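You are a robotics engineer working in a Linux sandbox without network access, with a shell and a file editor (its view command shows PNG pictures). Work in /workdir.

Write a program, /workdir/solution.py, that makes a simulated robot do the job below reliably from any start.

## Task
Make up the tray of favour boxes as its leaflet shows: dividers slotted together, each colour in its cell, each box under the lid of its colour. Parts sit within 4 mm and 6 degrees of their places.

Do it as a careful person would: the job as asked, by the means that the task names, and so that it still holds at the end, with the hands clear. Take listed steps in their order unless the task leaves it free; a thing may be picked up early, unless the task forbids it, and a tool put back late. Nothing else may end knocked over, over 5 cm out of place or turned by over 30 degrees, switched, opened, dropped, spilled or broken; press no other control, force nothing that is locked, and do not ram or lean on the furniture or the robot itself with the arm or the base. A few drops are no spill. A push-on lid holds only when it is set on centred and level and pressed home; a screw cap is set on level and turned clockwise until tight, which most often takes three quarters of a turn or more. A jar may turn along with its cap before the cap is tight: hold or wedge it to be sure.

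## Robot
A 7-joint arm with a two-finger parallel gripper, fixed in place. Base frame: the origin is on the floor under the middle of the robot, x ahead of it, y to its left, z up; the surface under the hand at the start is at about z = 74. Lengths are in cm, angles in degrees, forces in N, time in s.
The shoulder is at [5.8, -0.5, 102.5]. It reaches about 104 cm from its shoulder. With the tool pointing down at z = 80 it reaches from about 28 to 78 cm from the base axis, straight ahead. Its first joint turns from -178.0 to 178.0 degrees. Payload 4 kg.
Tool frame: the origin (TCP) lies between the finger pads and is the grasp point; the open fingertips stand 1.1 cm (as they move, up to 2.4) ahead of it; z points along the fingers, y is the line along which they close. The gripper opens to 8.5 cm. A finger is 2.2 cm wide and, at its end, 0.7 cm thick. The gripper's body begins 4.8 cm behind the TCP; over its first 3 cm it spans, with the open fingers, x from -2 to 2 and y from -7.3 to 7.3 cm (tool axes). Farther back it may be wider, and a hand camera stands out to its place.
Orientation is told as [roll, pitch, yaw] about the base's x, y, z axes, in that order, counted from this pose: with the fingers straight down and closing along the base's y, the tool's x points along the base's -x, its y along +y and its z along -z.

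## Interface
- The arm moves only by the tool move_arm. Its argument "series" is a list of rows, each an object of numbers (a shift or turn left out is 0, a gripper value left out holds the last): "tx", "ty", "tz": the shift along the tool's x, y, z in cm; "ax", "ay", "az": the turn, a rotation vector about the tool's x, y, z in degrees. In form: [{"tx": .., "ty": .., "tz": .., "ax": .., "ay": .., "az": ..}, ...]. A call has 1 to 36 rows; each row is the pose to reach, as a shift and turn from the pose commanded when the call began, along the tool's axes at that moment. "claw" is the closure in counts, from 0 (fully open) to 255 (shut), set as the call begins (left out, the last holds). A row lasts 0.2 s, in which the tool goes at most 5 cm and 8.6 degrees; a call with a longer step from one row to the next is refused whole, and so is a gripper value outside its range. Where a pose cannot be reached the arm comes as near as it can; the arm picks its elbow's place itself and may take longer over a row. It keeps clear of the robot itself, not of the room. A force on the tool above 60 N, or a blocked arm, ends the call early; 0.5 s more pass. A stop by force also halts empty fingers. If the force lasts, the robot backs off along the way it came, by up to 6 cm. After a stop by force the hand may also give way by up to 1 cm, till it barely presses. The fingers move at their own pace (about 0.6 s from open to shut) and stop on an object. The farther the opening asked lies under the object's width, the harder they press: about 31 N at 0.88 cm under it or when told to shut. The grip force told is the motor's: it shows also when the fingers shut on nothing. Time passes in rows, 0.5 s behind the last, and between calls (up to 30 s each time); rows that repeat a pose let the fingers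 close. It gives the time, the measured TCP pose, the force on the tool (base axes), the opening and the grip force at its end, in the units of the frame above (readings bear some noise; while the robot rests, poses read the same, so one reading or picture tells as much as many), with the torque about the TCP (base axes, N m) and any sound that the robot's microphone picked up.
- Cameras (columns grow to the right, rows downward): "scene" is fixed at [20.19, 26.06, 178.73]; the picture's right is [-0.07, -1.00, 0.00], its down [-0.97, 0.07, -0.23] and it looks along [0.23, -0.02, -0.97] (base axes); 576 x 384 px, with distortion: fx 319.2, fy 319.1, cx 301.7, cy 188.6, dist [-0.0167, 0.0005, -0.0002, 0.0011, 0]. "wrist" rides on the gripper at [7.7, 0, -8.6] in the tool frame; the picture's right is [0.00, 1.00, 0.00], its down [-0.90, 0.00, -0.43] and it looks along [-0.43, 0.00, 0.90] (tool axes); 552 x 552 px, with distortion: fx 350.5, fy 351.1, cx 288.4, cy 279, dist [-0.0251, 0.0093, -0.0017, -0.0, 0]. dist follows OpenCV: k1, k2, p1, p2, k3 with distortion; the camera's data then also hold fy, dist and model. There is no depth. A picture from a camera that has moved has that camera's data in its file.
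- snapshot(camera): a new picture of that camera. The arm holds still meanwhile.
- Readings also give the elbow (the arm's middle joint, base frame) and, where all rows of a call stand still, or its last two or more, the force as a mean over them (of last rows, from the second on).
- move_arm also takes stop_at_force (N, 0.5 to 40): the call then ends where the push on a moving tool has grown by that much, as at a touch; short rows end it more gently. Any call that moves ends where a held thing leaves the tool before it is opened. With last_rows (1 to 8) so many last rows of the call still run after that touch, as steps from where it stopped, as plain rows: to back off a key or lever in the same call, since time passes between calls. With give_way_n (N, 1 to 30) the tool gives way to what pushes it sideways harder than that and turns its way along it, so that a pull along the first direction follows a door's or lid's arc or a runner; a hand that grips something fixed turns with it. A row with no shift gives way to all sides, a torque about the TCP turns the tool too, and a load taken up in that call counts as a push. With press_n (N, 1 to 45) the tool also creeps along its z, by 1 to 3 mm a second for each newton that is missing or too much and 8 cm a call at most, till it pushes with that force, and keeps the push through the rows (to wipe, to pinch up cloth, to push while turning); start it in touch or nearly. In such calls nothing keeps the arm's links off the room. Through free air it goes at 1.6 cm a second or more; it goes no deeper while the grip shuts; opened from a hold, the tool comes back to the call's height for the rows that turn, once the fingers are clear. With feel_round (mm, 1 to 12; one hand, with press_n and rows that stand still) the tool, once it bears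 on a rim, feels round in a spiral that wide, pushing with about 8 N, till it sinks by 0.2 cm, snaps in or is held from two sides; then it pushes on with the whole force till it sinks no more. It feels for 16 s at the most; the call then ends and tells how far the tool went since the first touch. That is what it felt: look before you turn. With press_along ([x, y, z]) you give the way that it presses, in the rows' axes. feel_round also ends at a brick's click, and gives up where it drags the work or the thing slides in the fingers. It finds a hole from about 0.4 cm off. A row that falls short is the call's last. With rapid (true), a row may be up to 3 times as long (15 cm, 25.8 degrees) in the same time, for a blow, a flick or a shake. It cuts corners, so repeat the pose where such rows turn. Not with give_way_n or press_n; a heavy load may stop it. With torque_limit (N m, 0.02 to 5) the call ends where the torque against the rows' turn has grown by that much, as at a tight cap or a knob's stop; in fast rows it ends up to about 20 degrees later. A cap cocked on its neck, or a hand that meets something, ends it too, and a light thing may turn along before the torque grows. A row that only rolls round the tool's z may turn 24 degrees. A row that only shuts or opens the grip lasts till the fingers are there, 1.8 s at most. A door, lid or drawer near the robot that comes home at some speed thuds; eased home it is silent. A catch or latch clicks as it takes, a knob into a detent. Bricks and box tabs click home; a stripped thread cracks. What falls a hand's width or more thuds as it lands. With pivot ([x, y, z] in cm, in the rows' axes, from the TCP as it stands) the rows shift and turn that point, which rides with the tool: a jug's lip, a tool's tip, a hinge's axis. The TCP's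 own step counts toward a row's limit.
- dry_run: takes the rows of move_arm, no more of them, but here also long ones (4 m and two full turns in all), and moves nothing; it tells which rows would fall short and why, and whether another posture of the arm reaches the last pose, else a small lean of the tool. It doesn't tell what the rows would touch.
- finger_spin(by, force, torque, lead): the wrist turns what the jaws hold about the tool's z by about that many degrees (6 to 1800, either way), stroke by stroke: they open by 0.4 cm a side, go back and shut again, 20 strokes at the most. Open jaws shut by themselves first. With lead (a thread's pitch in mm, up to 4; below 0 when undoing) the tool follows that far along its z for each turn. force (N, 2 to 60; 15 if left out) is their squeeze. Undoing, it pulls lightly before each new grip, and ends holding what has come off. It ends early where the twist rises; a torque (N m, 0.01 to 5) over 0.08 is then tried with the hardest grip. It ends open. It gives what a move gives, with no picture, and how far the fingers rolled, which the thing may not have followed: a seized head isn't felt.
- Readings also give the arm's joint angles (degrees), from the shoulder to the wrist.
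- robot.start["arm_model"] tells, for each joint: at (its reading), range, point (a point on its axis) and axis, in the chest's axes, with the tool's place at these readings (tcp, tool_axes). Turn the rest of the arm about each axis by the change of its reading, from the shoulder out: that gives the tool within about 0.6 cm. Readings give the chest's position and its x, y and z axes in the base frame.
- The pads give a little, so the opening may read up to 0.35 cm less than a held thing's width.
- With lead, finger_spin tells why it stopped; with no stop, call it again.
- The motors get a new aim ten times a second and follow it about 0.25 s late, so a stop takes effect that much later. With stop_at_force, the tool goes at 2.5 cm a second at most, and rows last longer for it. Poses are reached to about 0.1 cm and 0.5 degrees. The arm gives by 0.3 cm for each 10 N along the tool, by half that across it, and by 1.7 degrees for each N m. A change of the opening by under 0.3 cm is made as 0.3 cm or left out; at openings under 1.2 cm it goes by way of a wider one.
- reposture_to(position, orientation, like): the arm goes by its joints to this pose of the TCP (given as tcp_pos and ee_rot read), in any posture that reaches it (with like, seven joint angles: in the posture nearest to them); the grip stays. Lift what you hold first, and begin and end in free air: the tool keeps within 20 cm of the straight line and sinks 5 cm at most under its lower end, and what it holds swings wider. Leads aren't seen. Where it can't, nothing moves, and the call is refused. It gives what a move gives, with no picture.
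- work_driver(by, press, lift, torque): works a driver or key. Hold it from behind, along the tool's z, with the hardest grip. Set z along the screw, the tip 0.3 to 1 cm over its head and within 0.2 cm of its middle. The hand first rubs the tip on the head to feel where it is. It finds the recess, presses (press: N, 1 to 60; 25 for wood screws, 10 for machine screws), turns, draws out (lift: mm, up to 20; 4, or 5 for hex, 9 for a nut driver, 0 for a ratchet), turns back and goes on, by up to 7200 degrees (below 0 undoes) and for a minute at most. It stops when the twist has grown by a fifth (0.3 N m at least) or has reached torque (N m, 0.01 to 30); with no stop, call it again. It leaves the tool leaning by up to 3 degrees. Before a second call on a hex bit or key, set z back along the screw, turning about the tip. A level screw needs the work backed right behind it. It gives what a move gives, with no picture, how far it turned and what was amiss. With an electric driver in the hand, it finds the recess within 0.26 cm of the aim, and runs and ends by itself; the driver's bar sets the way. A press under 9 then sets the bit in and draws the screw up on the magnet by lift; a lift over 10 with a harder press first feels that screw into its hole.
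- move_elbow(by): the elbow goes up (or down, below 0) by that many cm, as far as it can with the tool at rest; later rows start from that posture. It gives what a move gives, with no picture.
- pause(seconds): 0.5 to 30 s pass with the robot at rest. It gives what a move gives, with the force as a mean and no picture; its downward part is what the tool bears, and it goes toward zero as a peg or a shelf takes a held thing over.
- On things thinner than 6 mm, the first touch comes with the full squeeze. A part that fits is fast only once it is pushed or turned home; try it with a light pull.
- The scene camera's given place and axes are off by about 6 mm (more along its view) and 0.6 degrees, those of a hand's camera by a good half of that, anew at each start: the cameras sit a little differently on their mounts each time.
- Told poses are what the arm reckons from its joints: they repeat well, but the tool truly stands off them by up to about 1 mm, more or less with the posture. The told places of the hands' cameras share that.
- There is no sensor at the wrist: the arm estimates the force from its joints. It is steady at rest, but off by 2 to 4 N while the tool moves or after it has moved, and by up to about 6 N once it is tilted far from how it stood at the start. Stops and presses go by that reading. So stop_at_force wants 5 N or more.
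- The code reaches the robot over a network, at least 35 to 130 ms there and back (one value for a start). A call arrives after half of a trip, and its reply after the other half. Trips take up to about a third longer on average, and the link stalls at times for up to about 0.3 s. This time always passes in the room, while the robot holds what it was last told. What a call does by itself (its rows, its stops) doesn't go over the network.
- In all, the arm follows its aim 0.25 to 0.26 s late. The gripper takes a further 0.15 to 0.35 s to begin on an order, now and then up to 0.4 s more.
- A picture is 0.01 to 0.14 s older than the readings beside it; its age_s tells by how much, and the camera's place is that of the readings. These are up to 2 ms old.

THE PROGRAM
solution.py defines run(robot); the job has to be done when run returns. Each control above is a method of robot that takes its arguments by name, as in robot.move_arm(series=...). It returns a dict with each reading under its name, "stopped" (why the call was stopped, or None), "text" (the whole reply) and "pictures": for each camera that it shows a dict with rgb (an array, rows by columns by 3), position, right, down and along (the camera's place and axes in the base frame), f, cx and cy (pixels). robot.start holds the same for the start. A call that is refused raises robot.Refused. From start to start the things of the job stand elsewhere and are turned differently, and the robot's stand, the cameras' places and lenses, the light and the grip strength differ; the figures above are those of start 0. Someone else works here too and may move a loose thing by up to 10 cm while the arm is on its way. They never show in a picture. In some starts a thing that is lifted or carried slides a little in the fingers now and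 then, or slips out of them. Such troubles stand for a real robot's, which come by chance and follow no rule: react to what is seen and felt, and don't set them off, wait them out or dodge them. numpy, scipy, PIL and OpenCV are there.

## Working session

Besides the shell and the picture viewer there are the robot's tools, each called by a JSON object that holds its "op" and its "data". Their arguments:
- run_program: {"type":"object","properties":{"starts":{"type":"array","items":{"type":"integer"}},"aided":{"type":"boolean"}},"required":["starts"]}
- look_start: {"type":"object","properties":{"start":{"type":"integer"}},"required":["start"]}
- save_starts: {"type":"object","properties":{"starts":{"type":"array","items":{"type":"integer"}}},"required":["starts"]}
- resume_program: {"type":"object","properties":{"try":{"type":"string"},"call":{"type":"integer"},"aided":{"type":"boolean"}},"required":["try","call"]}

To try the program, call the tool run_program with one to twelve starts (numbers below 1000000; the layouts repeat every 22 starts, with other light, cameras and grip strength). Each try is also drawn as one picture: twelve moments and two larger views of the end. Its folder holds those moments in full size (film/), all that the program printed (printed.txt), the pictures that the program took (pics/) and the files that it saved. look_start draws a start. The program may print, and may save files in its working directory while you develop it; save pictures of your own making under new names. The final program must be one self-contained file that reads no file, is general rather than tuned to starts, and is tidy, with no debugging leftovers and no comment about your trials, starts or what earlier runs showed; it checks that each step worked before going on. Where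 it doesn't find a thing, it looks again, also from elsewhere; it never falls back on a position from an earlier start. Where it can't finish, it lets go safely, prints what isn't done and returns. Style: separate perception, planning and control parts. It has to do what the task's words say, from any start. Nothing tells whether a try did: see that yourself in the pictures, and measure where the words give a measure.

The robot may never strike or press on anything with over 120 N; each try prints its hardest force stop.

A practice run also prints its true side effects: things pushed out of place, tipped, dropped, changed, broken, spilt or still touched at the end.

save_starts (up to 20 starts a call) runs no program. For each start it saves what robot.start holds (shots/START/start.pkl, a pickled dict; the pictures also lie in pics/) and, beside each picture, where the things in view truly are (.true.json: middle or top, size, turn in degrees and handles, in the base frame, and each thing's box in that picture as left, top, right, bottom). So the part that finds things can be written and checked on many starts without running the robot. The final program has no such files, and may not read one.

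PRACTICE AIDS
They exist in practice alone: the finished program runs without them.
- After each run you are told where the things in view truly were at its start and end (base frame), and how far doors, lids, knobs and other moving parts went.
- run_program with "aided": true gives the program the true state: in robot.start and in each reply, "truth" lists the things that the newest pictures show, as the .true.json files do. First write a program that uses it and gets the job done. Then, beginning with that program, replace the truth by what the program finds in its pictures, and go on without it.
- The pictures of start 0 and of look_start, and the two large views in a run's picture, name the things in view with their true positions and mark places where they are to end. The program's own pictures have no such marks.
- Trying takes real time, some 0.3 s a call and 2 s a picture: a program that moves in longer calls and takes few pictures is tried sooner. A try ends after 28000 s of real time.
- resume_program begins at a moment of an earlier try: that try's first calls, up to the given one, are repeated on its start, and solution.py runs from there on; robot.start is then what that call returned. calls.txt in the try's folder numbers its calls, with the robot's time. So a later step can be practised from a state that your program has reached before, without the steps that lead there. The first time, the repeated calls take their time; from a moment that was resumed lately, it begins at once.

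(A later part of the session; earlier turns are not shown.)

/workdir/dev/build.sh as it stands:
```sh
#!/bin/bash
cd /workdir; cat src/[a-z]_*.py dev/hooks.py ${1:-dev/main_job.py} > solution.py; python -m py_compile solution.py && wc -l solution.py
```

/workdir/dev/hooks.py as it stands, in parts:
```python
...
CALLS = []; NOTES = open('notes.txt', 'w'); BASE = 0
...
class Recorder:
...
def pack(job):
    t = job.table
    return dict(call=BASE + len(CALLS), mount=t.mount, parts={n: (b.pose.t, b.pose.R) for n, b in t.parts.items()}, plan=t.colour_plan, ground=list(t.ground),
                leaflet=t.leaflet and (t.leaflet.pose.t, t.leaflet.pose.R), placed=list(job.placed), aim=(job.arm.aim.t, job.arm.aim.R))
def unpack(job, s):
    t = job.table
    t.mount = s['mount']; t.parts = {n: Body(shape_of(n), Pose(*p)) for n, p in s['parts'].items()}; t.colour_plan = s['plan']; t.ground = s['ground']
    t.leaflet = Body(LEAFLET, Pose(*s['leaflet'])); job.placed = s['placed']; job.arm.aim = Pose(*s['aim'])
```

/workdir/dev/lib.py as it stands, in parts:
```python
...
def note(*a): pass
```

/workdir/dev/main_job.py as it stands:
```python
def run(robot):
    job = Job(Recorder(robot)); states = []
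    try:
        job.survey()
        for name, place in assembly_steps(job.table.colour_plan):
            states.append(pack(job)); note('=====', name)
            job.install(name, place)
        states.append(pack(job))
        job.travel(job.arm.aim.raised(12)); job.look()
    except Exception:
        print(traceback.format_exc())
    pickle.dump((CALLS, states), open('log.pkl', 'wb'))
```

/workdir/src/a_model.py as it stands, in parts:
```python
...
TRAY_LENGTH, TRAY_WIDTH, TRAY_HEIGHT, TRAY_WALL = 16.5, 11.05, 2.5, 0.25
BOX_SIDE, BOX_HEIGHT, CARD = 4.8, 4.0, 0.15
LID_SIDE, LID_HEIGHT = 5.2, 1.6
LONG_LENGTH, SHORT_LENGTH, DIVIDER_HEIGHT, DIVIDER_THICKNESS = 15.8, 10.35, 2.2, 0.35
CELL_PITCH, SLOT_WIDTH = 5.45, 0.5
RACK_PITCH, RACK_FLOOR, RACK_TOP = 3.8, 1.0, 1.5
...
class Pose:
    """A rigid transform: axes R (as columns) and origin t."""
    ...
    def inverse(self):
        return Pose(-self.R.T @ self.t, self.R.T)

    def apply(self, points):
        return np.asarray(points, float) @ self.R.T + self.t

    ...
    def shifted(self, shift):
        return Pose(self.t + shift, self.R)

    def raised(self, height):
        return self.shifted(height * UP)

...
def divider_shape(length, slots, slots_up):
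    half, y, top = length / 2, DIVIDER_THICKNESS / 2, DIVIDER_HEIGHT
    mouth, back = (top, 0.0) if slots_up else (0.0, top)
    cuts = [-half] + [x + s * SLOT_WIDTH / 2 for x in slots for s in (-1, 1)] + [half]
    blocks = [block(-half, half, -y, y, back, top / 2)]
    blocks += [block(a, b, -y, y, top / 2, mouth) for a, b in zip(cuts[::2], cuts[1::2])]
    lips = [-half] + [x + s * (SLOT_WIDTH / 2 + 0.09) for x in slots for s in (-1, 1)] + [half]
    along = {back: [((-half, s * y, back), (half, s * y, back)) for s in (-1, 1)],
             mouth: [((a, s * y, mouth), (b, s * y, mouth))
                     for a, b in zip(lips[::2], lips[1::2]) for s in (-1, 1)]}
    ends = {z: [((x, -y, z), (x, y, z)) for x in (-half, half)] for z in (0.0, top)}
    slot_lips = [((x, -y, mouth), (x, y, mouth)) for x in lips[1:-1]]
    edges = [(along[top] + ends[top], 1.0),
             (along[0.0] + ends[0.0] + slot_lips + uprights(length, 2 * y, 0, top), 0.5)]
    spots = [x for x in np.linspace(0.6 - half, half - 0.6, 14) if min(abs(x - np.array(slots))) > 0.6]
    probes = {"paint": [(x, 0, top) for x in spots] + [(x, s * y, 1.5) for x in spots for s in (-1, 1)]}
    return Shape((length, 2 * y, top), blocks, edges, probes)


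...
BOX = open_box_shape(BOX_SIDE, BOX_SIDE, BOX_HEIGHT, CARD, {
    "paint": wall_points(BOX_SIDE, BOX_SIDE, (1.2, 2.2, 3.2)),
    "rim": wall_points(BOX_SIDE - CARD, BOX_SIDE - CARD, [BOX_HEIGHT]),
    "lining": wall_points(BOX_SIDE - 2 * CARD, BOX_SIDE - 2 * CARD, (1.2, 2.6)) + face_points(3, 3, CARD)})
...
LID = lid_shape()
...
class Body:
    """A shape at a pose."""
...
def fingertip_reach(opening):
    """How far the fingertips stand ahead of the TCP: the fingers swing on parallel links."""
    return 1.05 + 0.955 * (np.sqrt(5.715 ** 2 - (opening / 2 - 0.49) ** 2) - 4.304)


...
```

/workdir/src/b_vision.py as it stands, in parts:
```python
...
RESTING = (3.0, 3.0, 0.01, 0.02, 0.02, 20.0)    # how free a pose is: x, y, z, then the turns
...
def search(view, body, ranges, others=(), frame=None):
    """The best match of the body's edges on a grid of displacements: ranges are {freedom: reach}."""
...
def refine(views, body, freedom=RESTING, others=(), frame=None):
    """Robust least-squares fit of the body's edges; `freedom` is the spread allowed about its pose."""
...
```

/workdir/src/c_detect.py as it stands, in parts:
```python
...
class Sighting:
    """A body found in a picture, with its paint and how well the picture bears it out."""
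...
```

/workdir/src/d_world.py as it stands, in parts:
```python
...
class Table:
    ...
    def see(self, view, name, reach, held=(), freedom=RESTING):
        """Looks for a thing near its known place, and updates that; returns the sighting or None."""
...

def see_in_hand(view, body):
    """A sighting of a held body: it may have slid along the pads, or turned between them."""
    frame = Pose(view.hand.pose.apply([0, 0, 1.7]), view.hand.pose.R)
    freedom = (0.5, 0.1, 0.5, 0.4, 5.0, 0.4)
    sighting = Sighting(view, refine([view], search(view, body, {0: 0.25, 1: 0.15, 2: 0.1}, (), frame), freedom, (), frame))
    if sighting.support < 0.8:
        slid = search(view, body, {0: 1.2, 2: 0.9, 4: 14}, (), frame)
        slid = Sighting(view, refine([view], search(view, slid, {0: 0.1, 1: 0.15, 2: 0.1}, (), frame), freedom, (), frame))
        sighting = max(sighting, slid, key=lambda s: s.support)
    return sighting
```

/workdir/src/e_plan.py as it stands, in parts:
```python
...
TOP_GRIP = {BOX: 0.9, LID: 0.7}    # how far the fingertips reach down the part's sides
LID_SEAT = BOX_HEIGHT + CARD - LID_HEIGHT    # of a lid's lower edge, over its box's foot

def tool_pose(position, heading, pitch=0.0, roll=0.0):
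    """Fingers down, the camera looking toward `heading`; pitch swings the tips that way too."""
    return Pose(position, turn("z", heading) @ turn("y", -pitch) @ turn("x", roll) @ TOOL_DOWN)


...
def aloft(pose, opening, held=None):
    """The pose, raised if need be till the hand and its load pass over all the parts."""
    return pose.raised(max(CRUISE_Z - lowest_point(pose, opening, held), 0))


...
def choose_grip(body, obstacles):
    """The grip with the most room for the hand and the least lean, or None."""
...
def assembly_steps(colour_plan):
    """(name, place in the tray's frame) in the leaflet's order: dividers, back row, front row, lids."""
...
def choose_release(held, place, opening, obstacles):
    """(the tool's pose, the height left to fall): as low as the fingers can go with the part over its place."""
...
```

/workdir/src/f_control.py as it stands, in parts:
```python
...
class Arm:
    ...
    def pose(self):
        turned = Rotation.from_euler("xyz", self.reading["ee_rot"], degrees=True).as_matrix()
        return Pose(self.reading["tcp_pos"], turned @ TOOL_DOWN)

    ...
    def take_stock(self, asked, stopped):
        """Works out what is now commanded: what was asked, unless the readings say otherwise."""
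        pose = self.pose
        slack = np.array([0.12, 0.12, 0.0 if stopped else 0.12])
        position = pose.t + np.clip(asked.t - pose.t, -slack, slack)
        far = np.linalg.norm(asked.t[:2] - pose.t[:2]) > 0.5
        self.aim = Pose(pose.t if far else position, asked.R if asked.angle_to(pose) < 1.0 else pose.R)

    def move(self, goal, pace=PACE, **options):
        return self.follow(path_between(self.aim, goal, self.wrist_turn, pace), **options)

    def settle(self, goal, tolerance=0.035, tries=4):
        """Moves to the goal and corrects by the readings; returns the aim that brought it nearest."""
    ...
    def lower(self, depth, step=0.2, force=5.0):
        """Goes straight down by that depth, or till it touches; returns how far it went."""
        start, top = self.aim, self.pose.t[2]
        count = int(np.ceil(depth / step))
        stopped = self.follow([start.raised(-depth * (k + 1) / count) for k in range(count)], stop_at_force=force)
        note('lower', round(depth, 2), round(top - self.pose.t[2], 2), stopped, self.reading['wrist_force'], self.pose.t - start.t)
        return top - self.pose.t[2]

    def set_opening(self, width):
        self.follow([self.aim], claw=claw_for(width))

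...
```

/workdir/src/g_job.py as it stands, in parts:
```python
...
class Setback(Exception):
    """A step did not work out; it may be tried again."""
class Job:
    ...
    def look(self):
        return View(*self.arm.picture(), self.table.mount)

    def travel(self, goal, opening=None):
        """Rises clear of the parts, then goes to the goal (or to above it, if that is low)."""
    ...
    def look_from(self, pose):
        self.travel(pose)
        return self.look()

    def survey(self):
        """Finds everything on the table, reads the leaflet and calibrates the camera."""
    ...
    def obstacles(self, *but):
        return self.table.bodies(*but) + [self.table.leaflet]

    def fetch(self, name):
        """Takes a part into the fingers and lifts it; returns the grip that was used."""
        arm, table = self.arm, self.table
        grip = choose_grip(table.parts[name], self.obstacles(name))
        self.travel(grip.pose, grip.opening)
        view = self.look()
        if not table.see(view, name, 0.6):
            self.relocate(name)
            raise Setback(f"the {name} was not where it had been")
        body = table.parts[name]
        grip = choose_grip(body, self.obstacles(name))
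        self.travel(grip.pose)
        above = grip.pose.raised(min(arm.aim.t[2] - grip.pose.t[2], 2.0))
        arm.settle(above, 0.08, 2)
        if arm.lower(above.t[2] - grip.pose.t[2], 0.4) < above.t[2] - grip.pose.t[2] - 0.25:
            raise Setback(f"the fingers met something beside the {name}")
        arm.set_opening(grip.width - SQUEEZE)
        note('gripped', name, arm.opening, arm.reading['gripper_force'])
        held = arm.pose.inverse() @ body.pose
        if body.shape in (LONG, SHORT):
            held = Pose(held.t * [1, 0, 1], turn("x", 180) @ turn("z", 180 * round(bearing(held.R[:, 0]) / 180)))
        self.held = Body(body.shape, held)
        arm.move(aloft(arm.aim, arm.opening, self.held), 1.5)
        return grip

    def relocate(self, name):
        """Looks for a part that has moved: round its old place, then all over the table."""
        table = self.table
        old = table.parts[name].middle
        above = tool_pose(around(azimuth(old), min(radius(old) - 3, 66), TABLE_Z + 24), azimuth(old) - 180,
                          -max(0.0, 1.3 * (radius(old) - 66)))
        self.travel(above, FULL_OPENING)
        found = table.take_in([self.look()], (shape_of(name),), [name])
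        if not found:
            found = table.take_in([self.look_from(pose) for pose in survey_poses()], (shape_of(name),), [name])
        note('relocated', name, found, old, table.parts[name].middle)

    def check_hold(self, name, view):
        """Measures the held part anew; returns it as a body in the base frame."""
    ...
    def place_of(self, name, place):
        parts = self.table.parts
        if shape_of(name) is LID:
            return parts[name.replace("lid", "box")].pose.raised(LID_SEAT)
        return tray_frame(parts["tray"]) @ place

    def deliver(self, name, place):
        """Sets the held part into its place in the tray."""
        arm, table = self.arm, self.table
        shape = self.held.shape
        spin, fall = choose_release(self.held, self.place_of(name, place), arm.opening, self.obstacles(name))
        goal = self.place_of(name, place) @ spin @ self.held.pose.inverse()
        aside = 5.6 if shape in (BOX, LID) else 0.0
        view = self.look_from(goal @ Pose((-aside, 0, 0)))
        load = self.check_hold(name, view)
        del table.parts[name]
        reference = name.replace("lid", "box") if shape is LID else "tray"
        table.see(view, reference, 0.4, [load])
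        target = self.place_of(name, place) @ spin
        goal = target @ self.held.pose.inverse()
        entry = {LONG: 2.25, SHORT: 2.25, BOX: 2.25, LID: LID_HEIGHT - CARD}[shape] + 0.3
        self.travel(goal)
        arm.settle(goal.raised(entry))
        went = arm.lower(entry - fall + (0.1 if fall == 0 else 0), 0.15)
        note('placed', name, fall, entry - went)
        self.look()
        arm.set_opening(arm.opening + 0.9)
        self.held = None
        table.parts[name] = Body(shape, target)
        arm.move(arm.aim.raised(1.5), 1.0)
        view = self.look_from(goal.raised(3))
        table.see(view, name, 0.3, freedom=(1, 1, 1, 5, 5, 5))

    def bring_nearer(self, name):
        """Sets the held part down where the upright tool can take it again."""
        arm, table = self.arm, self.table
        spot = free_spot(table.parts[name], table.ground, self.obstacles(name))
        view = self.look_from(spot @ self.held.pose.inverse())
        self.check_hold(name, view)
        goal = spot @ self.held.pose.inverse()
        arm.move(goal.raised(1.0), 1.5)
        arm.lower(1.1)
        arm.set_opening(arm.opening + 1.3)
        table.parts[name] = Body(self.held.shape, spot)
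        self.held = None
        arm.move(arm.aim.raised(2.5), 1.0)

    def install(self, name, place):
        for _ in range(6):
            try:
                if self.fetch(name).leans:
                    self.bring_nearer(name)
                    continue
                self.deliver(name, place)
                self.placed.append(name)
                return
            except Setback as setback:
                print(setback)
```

View /workdir/tmp/m1.png

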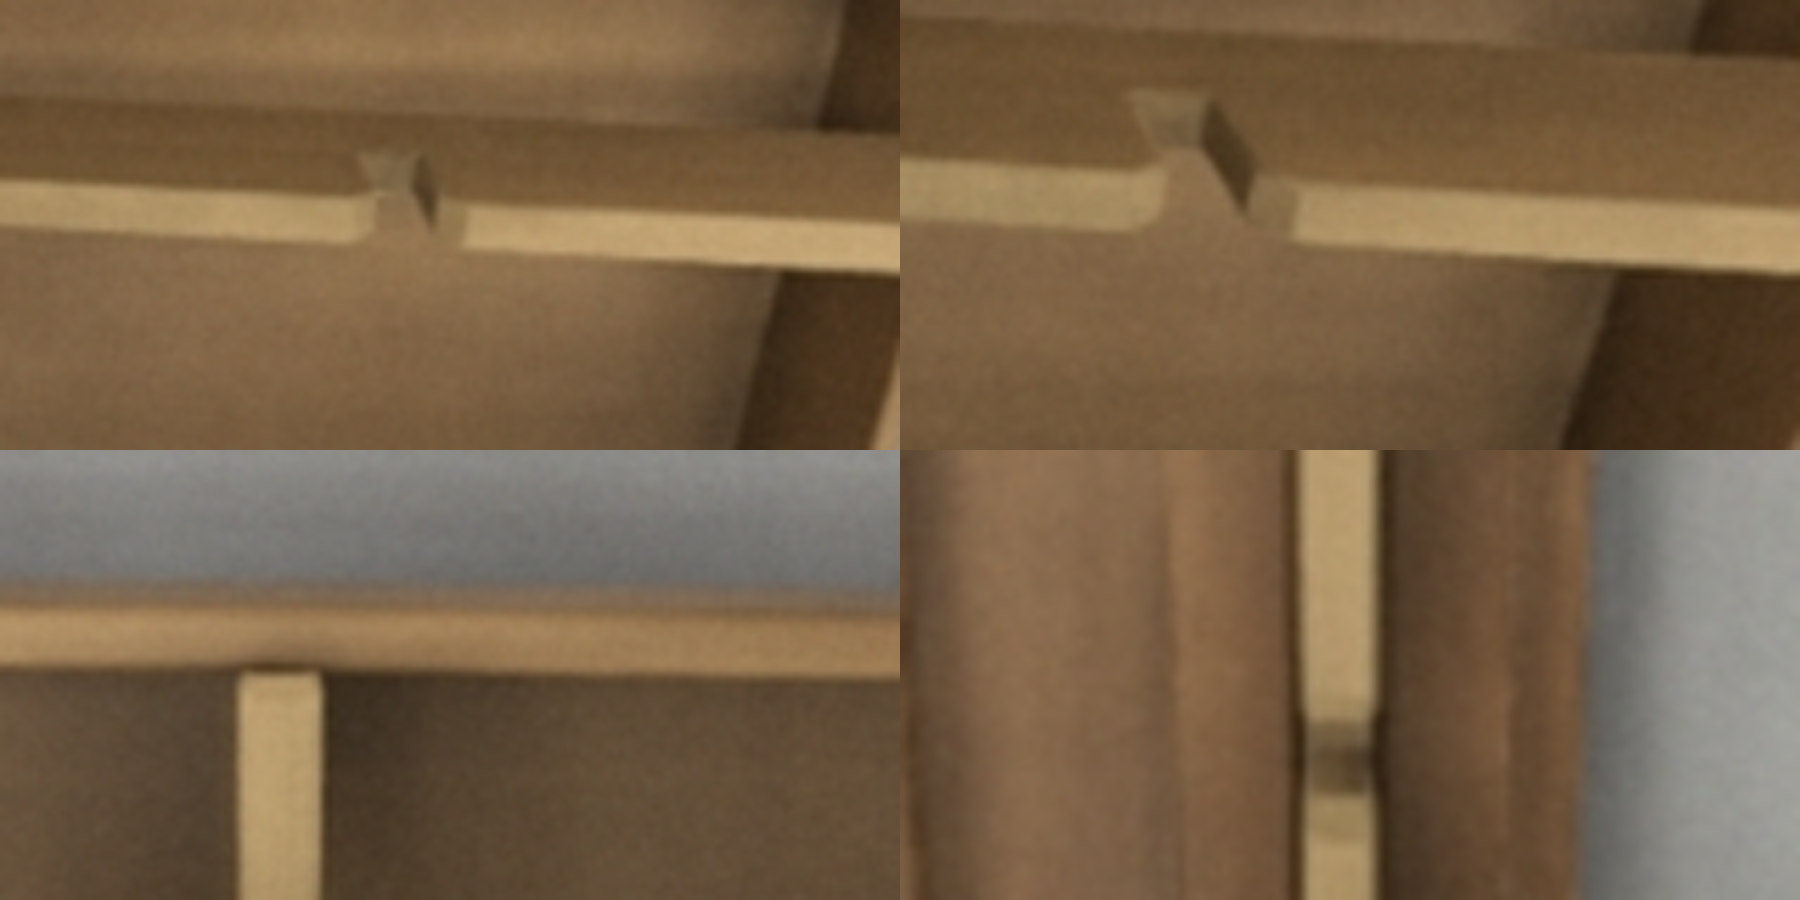

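```bash
cd /workdir; python - <<'E'
s=open('src/a_model.py').read()
s=s.replace('15.8, 10.35, 2.2, 0.35','15.8, 10.37, 2.2, 0.4').replace('CELL_PITCH, SLOT_WIDTH = 5.45, 0.5','CELL_PITCH, SLOT_WIDTH, SLOT_MOUTH = 5.46, 0.5, 0.9')
s=s.replace('x + s * (SLOT_WIDTH / 2 + 0.09) for','x + s * SLOT_MOUTH / 2 for')
open('src/a_model.py','w').write(s)
s=open('src/e_plan.py').read()
s=s.replace('LID_SEAT = BOX_HEIGHT + CARD - LID_HEIGHT ','LID_SEAT = 2.68 ')
open('src/e_plan.py','w').write(s)
E
cat > dev/main_exp.py <<'E'
def run(robot):
    job = Job(Recorder(robot)); arm = job.arm; table = job.table
    states = pickle.load(open('/workdir/runs/008_start1/log.pkl', 'rb'))[1]
    unpack(job, states[-1]); arm.aim = arm.pose; states = [pack(job)]
    def truth(n):
        r = CALLS[-1][2]
        return [(t['centre'], t['yaw'], t['tilt']) for t in r.get('truth', []) if t['name'] == n]
    try:
        lid = table.parts['blue lid']; top = lid.pose.apply([0, 0, 1.6])
        p = tool_pose(top + [0, 0, fingertip_reach(0) + 1], lid.pose.yaw + 90)
        job.travel(p, 0.0); arm.move(p)
        for f in (5, 10, 20, 30):
            arm.lower(1.8, 0.1, f); note('tip z', arm.pose.t[2] - fingertip_reach(0), arm.reading['wrist_force'], arm.reading['text'][-80:])
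            arm.move(p); job.look(); note(truth('blue favour box lid'))
        for off in (0.0, 0.08, 0.15, 0.22, 0.3):
          for axis in (0, 1):
            name = 'white lid'
            note('=== offset', off, axis)
            job.fetch(name)
            target = table.parts['white box'].pose.raised(LID_SEAT)
            spin, fall = choose_release(job.held, target, arm.opening, job.obstacles(name))
            goal = target @ spin @ job.held.pose.inverse()
            view = job.look_from(goal @ Pose((-5.6, 0, 0)))
            load = job.check_hold(name, view)
            del table.parts[name]
            table.see(view, 'white box', 0.4, [load])
            target = table.parts['white box'].pose.raised(LID_SEAT) @ spin
            goal = (target @ job.held.pose.inverse()).shifted(-off * np.eye(3)[axis])
            job.travel(goal); arm.settle(goal.raised(1.65))
            went = arm.lower(1.65 - fall, 0.1); note('residual', arm.pose.t - goal.t, 'fall', fall)
            job.look(); note(truth('white favour box lid'), truth('white favour box'))
            arm.set_opening(arm.opening + 0.9); job.held = None
            table.parts[name] = Body(LID, target); arm.move(arm.aim.raised(1.5), 1.0)
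            view = job.look_from(goal.raised(3)); note(truth('white favour box lid'))
            s = table.see(view, name, 0.3, freedom=(1, 1, 1, 5, 5, 5))
            if not s or s.body.pose.tilt > 3: table.parts[name] = Body(LID, target.raised(0.6))
    except Exception:
        print(traceback.format_exc())
    pickle.dump((CALLS, states), open('log.pkl', 'wb'))
E
dev/build.sh dev/main_exp.py
```

```text
1426 solution.py
```

{"op": "resume_program", "data": {"try": "008_start1", "call": 349, "aided": true}}

```text
start 1: the program ran to its end; ended at 472 s after 14 calls; force stops 0; side effects: none; picture: runs/009_start1/film.png
truly, at the start (base frame, cm): brown favour tray middle [57.5, 14.5, 75.2], turned -90.0 degrees; long slotted divider middle [74.6, 18.7, 76.1], turned -88.0 degrees; short slotted divider middle [67.0, 18.5, 76.1], turned -88.0 degrees; short slotted divider middle [70.8, 18.6, 76.1], turned -88.0 degrees; red favour box middle [50.0, 50.5, 76.0], turned 147.0 degrees; red favour box lid middle [45.9, 24.7, 74.8], turned 36.0 degrees; yellow favour box middle [65.3, 30.3, 76.0], turned -175.0 degrees; yellow favour box lid middle [50.3, -5.8, 74.8], turned -28.0 degrees; green favour box middle [71.5, 42.5, 76.0], turned 99.0 degrees; green favour box lid middle [62.6, -15.0, 74.8], turned 127.0 degrees; pink favour box middle [48.5, 37.2, 76.0], turned 64.0 degrees; pink favour box lid middle [59.9, 0.0, 74.8], turned -123.0 degrees; blue favour box middle [44.0, 11.3, 76.0], turned -143.0 degrees; blue favour box lid middle [70.9, 4.9, 74.8], turned -120.0 degrees; white favour box middle [58.5, 42.9, 76.0], turned -124.0 degrees; white favour box lid middle [71.5, -22.5, 74.8], turned -59.0 degrees
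truly, at the end (base frame, cm): brown favour tray middle [57.3, 14.4, 75.2], turned -91.0 degrees; red favour box lid middle [60.0, 19.9, 77.7], turned -1.0 degrees; yellow favour box lid middle [60.1, 14.5, 77.7], turned -1.0 degrees; green favour box lid middle [60.0, 9.0, 77.7], turned 89.0 degrees; pink favour box lid middle [54.7, 19.9, 77.7], turned 179.0 degrees; blue favour box lid middle [54.7, 14.6, 77.7], turned -90.0 degrees; white favour box lid middle [54.5, 9.1, 77.7], turned -1.0 degrees; divider rack middle [70.8, 18.6, 74.7], turned -88.0 degrees; favour tray leaflet middle [96.1, 16.4, 87.3], turned -88.0 degrees
Traceback (most recent call last):
  File "solution.py", line 1406, in run
    job.fetch(name)
    ~~~~~~~~~^^^^^^
  File "solution.py", line 1253, in fetch
    self.travel(grip.pose, grip.opening)
                ^^^^^^^^^
AttributeError: 'NoneType' object has no attribute 'pose'
```

```bash
cd /workdir; d=$(ls -d runs/009*); cat $d/printed.txt | tail -5; grep -v -e settle -e STOP -e 'in hand' -e gripped -e 'lower 2.0' $d/notes.txt | sed 's/stopped in row.*tool got/STOP/' | cut -c1-170
```

```text
  File "solution.py", line 1253, in fetch
    self.travel(grip.pose, grip.opening)
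                ^^^^^^^^^
AttributeError: 'NoneType' object has no attribute 'pose'

[3] lower 1.8 1.06 STOP [-0.1, -0.8, 1.2] [ 0.04  0.04 -1.08]
[3] tip z 78.49 [-0.1, -0.8, 1.2] ked; the commanded pose now lies on the row's line, as far along as the tool got
[5] [([54.7, 14.5, 77.7], -90.0, 0)]
[6] lower 1.8 1.09 STOP [-1.1, -0.1, 1.0] [ 0.04  0.04 -1.09]
[6] tip z 78.48 [-1.1, -0.1, 1.0] ked; the commanded pose now lies on the row's line, as far along as the tool got
[8] [([54.7, 14.6, 77.7], -90.0, 0)]
[9] lower 1.8 1.09 None [-2.4, -0.4, 12.6] [ 0.09  0.07 -1.14]
[9] tip z 78.43 [-2.4, -0.4, 12.6] 8]
chest axes: [[1.0, 0.0, 0.0003], [0.0, 1.0, 0.0001], [-0.0003, -0.0001, 1.0]]
[11] [([54.8, 14.6, 77.7], -90.0, 0)]
[12] lower 1.8 0.57 None [-5.0, -2.0, 20.6] [ 0.14  0.06 -0.69]
[12] tip z 78.36 [-5.0, -2.0, 20.6] 8]
chest axes: [[1.0, 0.0, 0.0005], [0.0, 1.0, 0.0001], [-0.0005, -0.0001, 1.0]]
[14] [([54.7, 14.6, 77.7], -90.0, 0)]
[14] === offset 0.0 0
```

```bash
cd /workdir; sed -i 's/^LID_SEAT = 2.68 /LID_SEAT = 2.65 /' src/e_plan.py; cat > dev/main_exp.py <<'E'
def run(robot):
    job = Job(Recorder(robot)); arm = job.arm; table = job.table
    states = pickle.load(open('/workdir/runs/008_start1/log.pkl', 'rb'))[1]
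    unpack(job, states[14]); states = [pack(job)]
    def truth(n):
        r = CALLS[-1][2]
        return [(t['centre'], t['yaw'], t['tilt']) for t in r.get('truth', []) if t['name'] == n]
    try:
        name = 'blue lid'
        job.fetch(name); del table.parts[name]
        for off in (0.0, 0.06, -0.06, 0.12, -0.12, 0.18, -0.18, 0.26):
          for axis in (0, 1):
            note('=== offset', off, axis)
            target = table.parts['blue box'].pose.raised(LID_SEAT)
            spin, fall = choose_release(job.held, target, arm.opening, job.obstacles(name))
            goal = target @ spin @ job.held.pose.inverse()
            view = job.look_from(goal @ Pose((-5.6, 0, 0)))
            load = job.check_hold(name, view)
            table.see(view, 'blue box', 0.4, [load])
            target = table.parts['blue box'].pose.raised(LID_SEAT) @ spin
            true_goal = target @ job.held.pose.inverse()
            goal = true_goal.shifted(-off * np.eye(3)[axis])
            job.travel(goal); arm.settle(goal.raised(1.95), 0.025, 5)
            went = arm.lower(1.95 - 0.85, 0.1); note('residual', arm.pose.t - true_goal.t, 'fall', fall)
    except Exception:
        print(traceback.format_exc())
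    pickle.dump((CALLS, states), open('log.pkl', 'wb'))
E
dev/build.sh dev/main_exp.py; python -c "
import pickle; print([s['call'] for s in pickle.load(open('runs/008_start1/log.pkl','rb'))[1]])"
```

```text
1414 solution.py
[27, 50, 71, 93, 113, 133, 167, 188, 208, 228, 248, 269, 289, 311, 329, 348]
```

{"op": "resume_program", "data": {"try": "008_start1", "call": 329, "aided": true}}

```text
start 1: the program ran to its end; ended at 595 s after 155 calls; force stops 0; side effects: fv lid blue is still touched; picture: runs/010_start1/film.png
truly, at the start (base frame, cm): brown favour tray middle [57.5, 14.5, 75.2], turned -90.0 degrees; long slotted divider middle [74.6, 18.7, 76.1], turned -88.0 degrees; short slotted divider middle [67.0, 18.5, 76.1], turned -88.0 degrees; short slotted divider middle [70.8, 18.6, 76.1], turned -88.0 degrees; red favour box middle [50.0, 50.5, 76.0], turned 147.0 degrees; red favour box lid middle [45.9, 24.7, 74.8], turned 36.0 degrees; yellow favour box middle [65.3, 30.3, 76.0], turned -175.0 degrees; yellow favour box lid middle [50.3, -5.8, 74.8], turned -28.0 degrees; green favour box middle [71.5, 42.5, 76.0], turned 99.0 degrees; green favour box lid middle [62.6, -15.0, 74.8], turned 127.0 degrees; pink favour box middle [48.5, 37.2, 76.0], turned 64.0 degrees; pink favour box lid middle [59.9, 0.0, 74.8], turned -123.0 degrees; blue favour box middle [44.0, 11.3, 76.0], turned -143.0 degrees; blue favour box lid middle [70.9, 4.9, 74.8], turned -120.0 degrees; white favour box middle [58.5, 42.9, 76.0], turned -124.0 degrees; white favour box lid middle [71.5, -22.5, 74.8], turned -59.0 degrees
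truly, at the end (base frame, cm): brown favour tray middle [57.2, 14.4, 75.2], turned -91.0 degrees; short slotted divider middle [57.3, 17.2, 75.4], turned 179.0 degrees; short slotted divider middle [57.3, 11.7, 75.4], turned 180.0 degrees; red favour box lid middle [60.0, 19.9, 77.7], turned -1.0 degrees; yellow favour box lid middle [60.1, 14.5, 77.7], turned -1.0 degrees; green favour box lid middle [60.0, 9.0, 77.7], turned 89.0 degrees; pink favour box lid middle [54.7, 19.9, 77.7], turned 180.0 degrees; blue favour box middle [54.5, 14.6, 76.3], turned 180.0 degrees; blue favour box lid middle [54.5, 14.3, 79.1], turned -90.0 degrees; white favour box lid middle [54.5, 9.0, 77.7], turned -1.0 degrees; divider rack middle [70.8, 18.6, 74.7], turned -88.0 degrees; favour tray leaflet middle [96.1, 16.4, 87.3], turned -88.0 degrees
```

```bash
cd /workdir; d=$(ls -d runs/010*); cat $d/printed.txt | tail -5; grep -v -e settle -e STOP -e 'in hand blue' -e gripped -e 'lower 2.0' $d/notes.txt | sed 's/stopped in row.*tool got/STOP/; s/view.* at//' | cut -c1-130
```

```text
[2] blue lid sup 0.99  [70.87  4.89 74.01] yaw 59.9 d [-0.04  0.01  0.01] r [ 0.    0.   -0.05]
[8] === offset 0.0 0
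[10] in hand sup 1.00  [48.94 14.51 80.02] yaw 90.0 d [-0.06 -0.02 -0.01] r [-0.17  0.65 -0.08]
[10] blue box sup 0.99  [54.63 14.53 74.31] yaw -0.2 d [-0.04  0.   -0.01] r [-0.   -0.   -0.03]
[15] lower 1.1 1.04 None [-0.7, -0.1, 0.0] [-0.07 -0.02 -1.05]
[15] residual [-0.01  0.    0.9 ] fall 0.85
[15] === offset 0.0 1
[18] in hand sup 0.98  [49.05 14.5  80.06] yaw 89.9 d [ 0.05  0.02 -0.03] r [ 0.12 -0.04  0.07]
[18] blue box sup 0.95  [54.7  14.55 74.3 ] yaw -0.1 d [ 0.07  0.02 -0.01] r [-0.   -0.    0.06]
[25] lower 1.1 1.11 None [0.6, -0.4, -0.8] [-0.   -0.03 -1.09]
[25] residual [-0.03  0.04  0.86] fall 0.85
[25] === offset 0.06 0
[28] in hand sup 0.99  [49.1  14.55 80.05] yaw 89.9 d [-0.02  0.02  0.05] r [0.1  0.05 0.02]
[28] blue box sup 0.99  [54.71 14.59 74.3 ] yaw 0.0 d [ 0.01  0.04 -0.  ] r [-0.   -0.    0.12]
[31] lower 1.1 1.16 None [-0.8, -0.4, -0.1] [ 0.   -0.03 -1.12]
[31] residual [-0.06 -0.03  0.83] fall 0.85
[31] === offset 0.06 1
[34] in hand sup 1.00  [49.14 14.54 80.03] yaw 89.9 d [-0.   -0.   -0.04] r [ 0.01  0.09 -0.04]
[34] blue box sup 1.00  [54.71 14.61 74.3 ] yaw -0.1 d [ 0.    0.02 -0.  ] r [-0.   -0.   -0.14]
[41] lower 1.1 1.09 None [0.0, -0.7, 0.9] [ 0.04 -0.04 -1.1 ]
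[41] residual [ 0.03 -0.05  0.85] fall 0.9
[41] === offset -0.06 0
[44] in hand sup 1.00  [49.11 14.53 80.02] yaw 89.8 d [-0.04 -0.02 -0.  ] r [0.04 0.18 0.04]
[44] blue box sup 0.98  [54.72 14.58 74.3 ] yaw -0.1 d [ 0.01 -0.03 -0.  ] r [-0.   -0.    0.07]
[51] lower 1.1 1.11 None [-0.3, 0.1, -0.1] [-0.06 -0.14 -1.11]
[51] residual [-0.01 -0.04  0.84] fall 0.85
[51] === offset -0.06 1
[54] in hand sup 1.00  [49.17 14.47 80.1 ] yaw 89.8 d [0.02 0.02 0.06] r [-0.13  1.34 -0.04]
[54] blue box sup 1.00  [54.77 14.56 74.3 ] yaw -0.1 d [ 0.04 -0.02  0.  ] r [-0.    0.   -0.02]
[61] lower 1.1 0.72 STOP [-1.9, -0.9, 0.5] [-0.01 -0.1  -0.73]
[61] residual [-0.02  0.06  1.22] fall 0.85
[61] === offset 0.12 0
[64] in hand sup 1.00  [49.13 14.46 80.05] yaw 89.9 d [-0.06 -0.03  0.01] r [-0.04  0.05 -0.01]
[64] blue box sup 0.99  [54.72 14.59 74.3 ] yaw -0.1 d [-0.05  0.02  0.  ] r [-0.    0.   -0.03]
[71] lower 1.1 1.06 None [-0.7, 0.2, -0.3] [ 0.04 -0.07 -1.03]
[71] residual [-0.09 -0.02  0.92] fall 0.95
[71] === offset 0.12 1
[74] in hand sup 1.00  [49.15 14.57 80.13] yaw 90.0 d [ 0.04  0.04 -0.02] r [0.03 0.04 0.04]
[74] blue box sup 0.99  [54.69 14.58 74.3 ] yaw -0.0 d [-0.03 -0.01  0.  ] r [-0.   0.   0.1]
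[78] lower 1.1 0.72 STOP [-0.7, -0.8, -0.5] [-0.03 -0.02 -0.72]
[78] residual [-0.01 -0.07  1.23] fall 0.95
[78] === offset -0.12 0
[81] in hand sup 1.00  [49.07 14.5  80.04] yaw 90.0 d [ 0.   -0.02 -0.05] r [ 0.01  0.19 -0.07]
[81] blue box sup 0.96  [54.71 14.52 74.3 ] yaw 0.2 d [ 0.02 -0.06 -0.  ] r [-0.    0.    0.25]
[88] lower 1.1 1.18 None [-1.0, -1.6, 0.3] [-0.01 -0.07 -1.15]
[88] residual [ 0.07 -0.01  0.8 ] fall 0.95
[88] === offset -0.12 1
[91] in hand sup 1.00  [49.04 14.38 80.09] yaw 90.0 d [-0.06 -0.04  0.01] r [-0.03  0.21  0.07]
[91] blue box sup 0.92  [54.75 14.5  74.3 ] yaw 0.0 d [ 0.04 -0.02 -0.  ] r [-0.    0.   -0.23]
[98] lower 1.1 0.62 STOP [-1.6, -0.1, 1.1] [ 0.01 -0.05 -0.6 ]
[98] residual [-0.03  0.11  1.35] fall 0.9
[98] === offset 0.18 0
[101] in hand sup 1.00  [49.19 14.46 80.03] yaw 89.9 d [-0.01  0.02  0.01] r [-0.06  0.31 -0.06]
[101] blue box sup 0.92  [54.74 14.55 74.3 ] yaw -0.2 d [-0.    0.04 -0.  ] r [-0.    0.   -0.15]
[108] lower 1.1 0.74 STOP [-1.9, 0.4, 0.7] [ 0.04 -0.05 -0.75]
[108] residual [-0.17  0.    1.2 ] fall 0.9
[108] === offset 0.18 1
[111] in hand sup 1.00  [49.23 14.51 80.12] yaw 89.9 d [ 0.05  0.01 -0.01] r [-0.03 -0.01 -0.01]
[111] blue box sup 0.97  [54.75 14.56 74.3 ] yaw -0.2 d [ 0.01  0.01 -0.  ] r [-0.    0.   -0.02]
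[118] lower 1.1 0.7 STOP [-0.9, -0.5, 0.9] [ 0.07 -0.04 -0.66]
[118] residual [ 0.08 -0.22  1.29] fall 0.9
[118] === offset -0.18 0
[121] in hand sup 1.00  [49.17 14.55 80.08] yaw 89.9 d [-0.02 -0.    0.01] r [0.02 0.54 0.04]
[121] blue box sup 0.91  [54.75 14.56 74.3 ] yaw -0.2 d [0. 0. 0.] r [ 0.    0.   -0.03]
[128] lower 1.1 0.53 STOP [-0.2, 0.6, 0.6] [-0.04 -0.03 -0.58]
[128] residual [0.11 0.01 1.37] fall 0.9
[128] === offset -0.18 1
[131] in hand sup 1.00  [49.18 14.51 80.13] yaw 89.9 d [-0.01  0.02  0.02] r [ 0.01 -0.02 -0.05]
[131] blue box sup 0.92  [54.77 14.56 74.3 ] yaw -0.1 d [ 0.01 -0.    0.  ] r [-0.    0.    0.12]
[138] lower 1.1 0.6 STOP [-0.2, -1.0, 0.4] [-0.03 -0.09 -0.61]
[138] residual [-0.01  0.12  1.34] fall 0.95
[138] === offset 0.26 0
[141] in hand sup 0.99  [49.2  14.47 80.13] yaw 89.9 d [0.03 0.   0.01] r [0.06 0.39 0.01]
[141] blue box sup 0.98  [54.8  14.58 74.3 ] yaw -0.4 d [ 0.04  0.03 -0.  ] r [-0.    0.   -0.28]
[148] lower 1.1 0.84 None [0.9, -0.4, 4.0] [ 0.11 -0.08 -0.8 ]
[148] residual [-0.16 -0.02  1.15] fall 0.95
[148] === offset 0.26 1
[151] in hand sup 1.00  [49.19 14.53 79.9 ] yaw 89.5 d [0.02 0.01 0.02] r [-0.05 -0.41  0.03]
[151] blue box sup 1.00  [54.58 14.55 74.31] yaw -0.5 d [-0.23 -0.03  0.01] r [-0.   0.  -0.1]
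[155] lower 1.1 0.52 STOP [-0.8, -0.8, 0.5] [ 0.02 -0.03 -0.59]
[155] residual [ 0.01 -0.23  1.36] fall 0.95
```

```bash
cd /workdir; python - <<'E'
s=open('src/d_world.py').read()
i=s.index('def see_in_hand')
s=s[:i]+'''def see_in_hand(view, body):
    """A sighting of a held body: it may have slid along the pads, or turned between them."""
    frame = Pose(view.hand.pose.apply([0, 0, 1.7]), view.hand.pose.R)
    freedom = (0.5, 0.1, 0.5, 0.4, 5.0, 0.4) if body.shape in (BOX, LID) else (0.3, 0.1, 0.02, 0.1, 0.2, 0.4)
    sighting = Sighting(view, refine([view], search(view, body, {0: 0.25, 1: 0.15}, (), frame), freedom, (), frame))
    if sighting.support < 0.8 and body.shape in (BOX, LID):
        slid = search(view, body, {0: 1.2, 2: 0.9, 4: 14}, (), frame)
        slid = Sighting(view, refine([view], search(view, slid, {0: 0.1, 1: 0.15, 2: 0.1}, (), frame), freedom, (), frame))
        sighting = max(sighting, slid, key=lambda s: s.support)
    return sighting
'''
open('src/d_world.py','w').write(s)
s=open('src/g_job.py').read()
i=s.index('    def deliver(self'); j=s.index('    def bring_nearer')
s=s[:i]+'''    def deliver(self, name, place):
        """Sets the held part into its place in the tray."""
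        arm, table = self.arm, self.table
        shape = self.held.shape
        table.parts.pop(name, None)
        spin, fall = choose_release(self.held, self.place_of(name, place), arm.opening, self.obstacles(name))
        goal = self.place_of(name, place) @ spin @ self.held.pose.inverse()
        aside = 5.6 if shape in (BOX, LID) else 0.0
        view = self.look_from(goal @ Pose((-aside, 0, 0)))
        load = self.check_hold(name, view)
        reference = name.replace("lid", "box") if shape is LID else "tray"
        table.see(view, reference, 0.4, [load])
        spin, fall = choose_release(self.held, self.place_of(name, place), arm.opening, self.obstacles(name))
        target = self.place_of(name, place) @ spin
        goal = target @ self.held.pose.inverse()
        entry = (BOX_HEIGHT - LID_SEAT if shape is LID else TRAY_HEIGHT - TRAY_WALL) + 0.3
        self.travel(goal)
        arm.settle(goal.raised(entry))
        self.check_hold(name, self.look())
        arm.lower(entry - fall + (0.1 if fall == 0 else 0), 0.15)
        left = arm.pose.t[2] - goal.t[2]
        note('placed', name, fall, left, arm.pose.t - goal.t)
        if left > fall + 0.2:
            raise Setback(f"the {name} caught on its way in")
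        self.look()
        arm.set_opening(arm.opening + 0.9)
        self.held = None
        table.parts[name] = Body(shape, target)
        arm.move(arm.aim.raised(1.5), 1.0)
        view = self.look_from(goal.raised(3))
        table.see(view, name, 0.3, freedom=(1, 1, 1, 5, 5, 5) if shape in (BOX, LID) else RESTING)

'''+s[j:]
i=s.index('    def install(self')
s=s[:i]+'''    def install(self, name, place):
        for _ in range(6):
            try:
                if not self.held and self.fetch(name).leans:
                    self.bring_nearer(name)
                    continue
                self.deliver(name, place)
                self.placed.append(name)
                return
            except Setback as setback:
                note('SETBACK', setback)
                print(setback)
'''
s=s.replace('''        grip = choose_grip(table.parts[name], self.obstacles(name))
        self.travel(grip.pose, grip.opening)''','''        if name not in table.parts:
            self.relocate(name)
        grip = choose_grip(table.parts[name], self.obstacles(name))
        self.travel(grip.pose, grip.opening)''')
s=s.replace('''        old = table.parts[name].middle
''','''        old = table.parts.get(name, table.parts["tray"]).middle
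''')
s=s.replace('''        note('relocated', name, found, old, table.parts[name].middle)''','''        note('relocated', name, found, old, found and table.parts[name].middle)
        if not found:
            raise LookupError(name)''')
s=s.replace('''        arm.move(aloft(arm.aim, arm.opening, self.held), 1.5)
        return grip''','''        arm.move(aloft(arm.aim, arm.opening, self.held), 1.5)
        self.check_hold(name, self.look())
        return grip''')
open('src/g_job.py','w').write(s)
s=open('src/f_control.py').read()
s=s.replace('''        slack = np.array([0.12, 0.12, 0.0 if stopped else 0.12])''','''        slack = np.array([0.15, 0.15, 0.0 if stopped else 0.15 + 0.04 * abs(self.reading["wrist_force"][2])])''')
open('src/f_control.py','w').write(s)
E
cat > dev/main_job.py <<'E'
def run(robot):
    job = Job(Recorder(robot)); states = []
    try:
        job.survey()
        for name, place in assembly_steps(job.table.colour_plan):
            states.append(pack(job)); note('=====', name)
            try:
                job.install(name, place)
            except (LookupError, AttributeError):
                note(traceback.format_exc()); print('skip', name)
        states.append(pack(job))
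        job.travel(job.arm.aim.raised(12)); job.look()
    except Exception:
        print(traceback.format_exc())
    pickle.dump((CALLS, states), open('log.pkl', 'wb'))
E
dev/build.sh; df -h /workdir | tail -1; du -sh runs/008_start1
```

```text
1413 solution.py
/dev/vda        252G  1.9G   80G   3% /
100M	runs/008_start1
```

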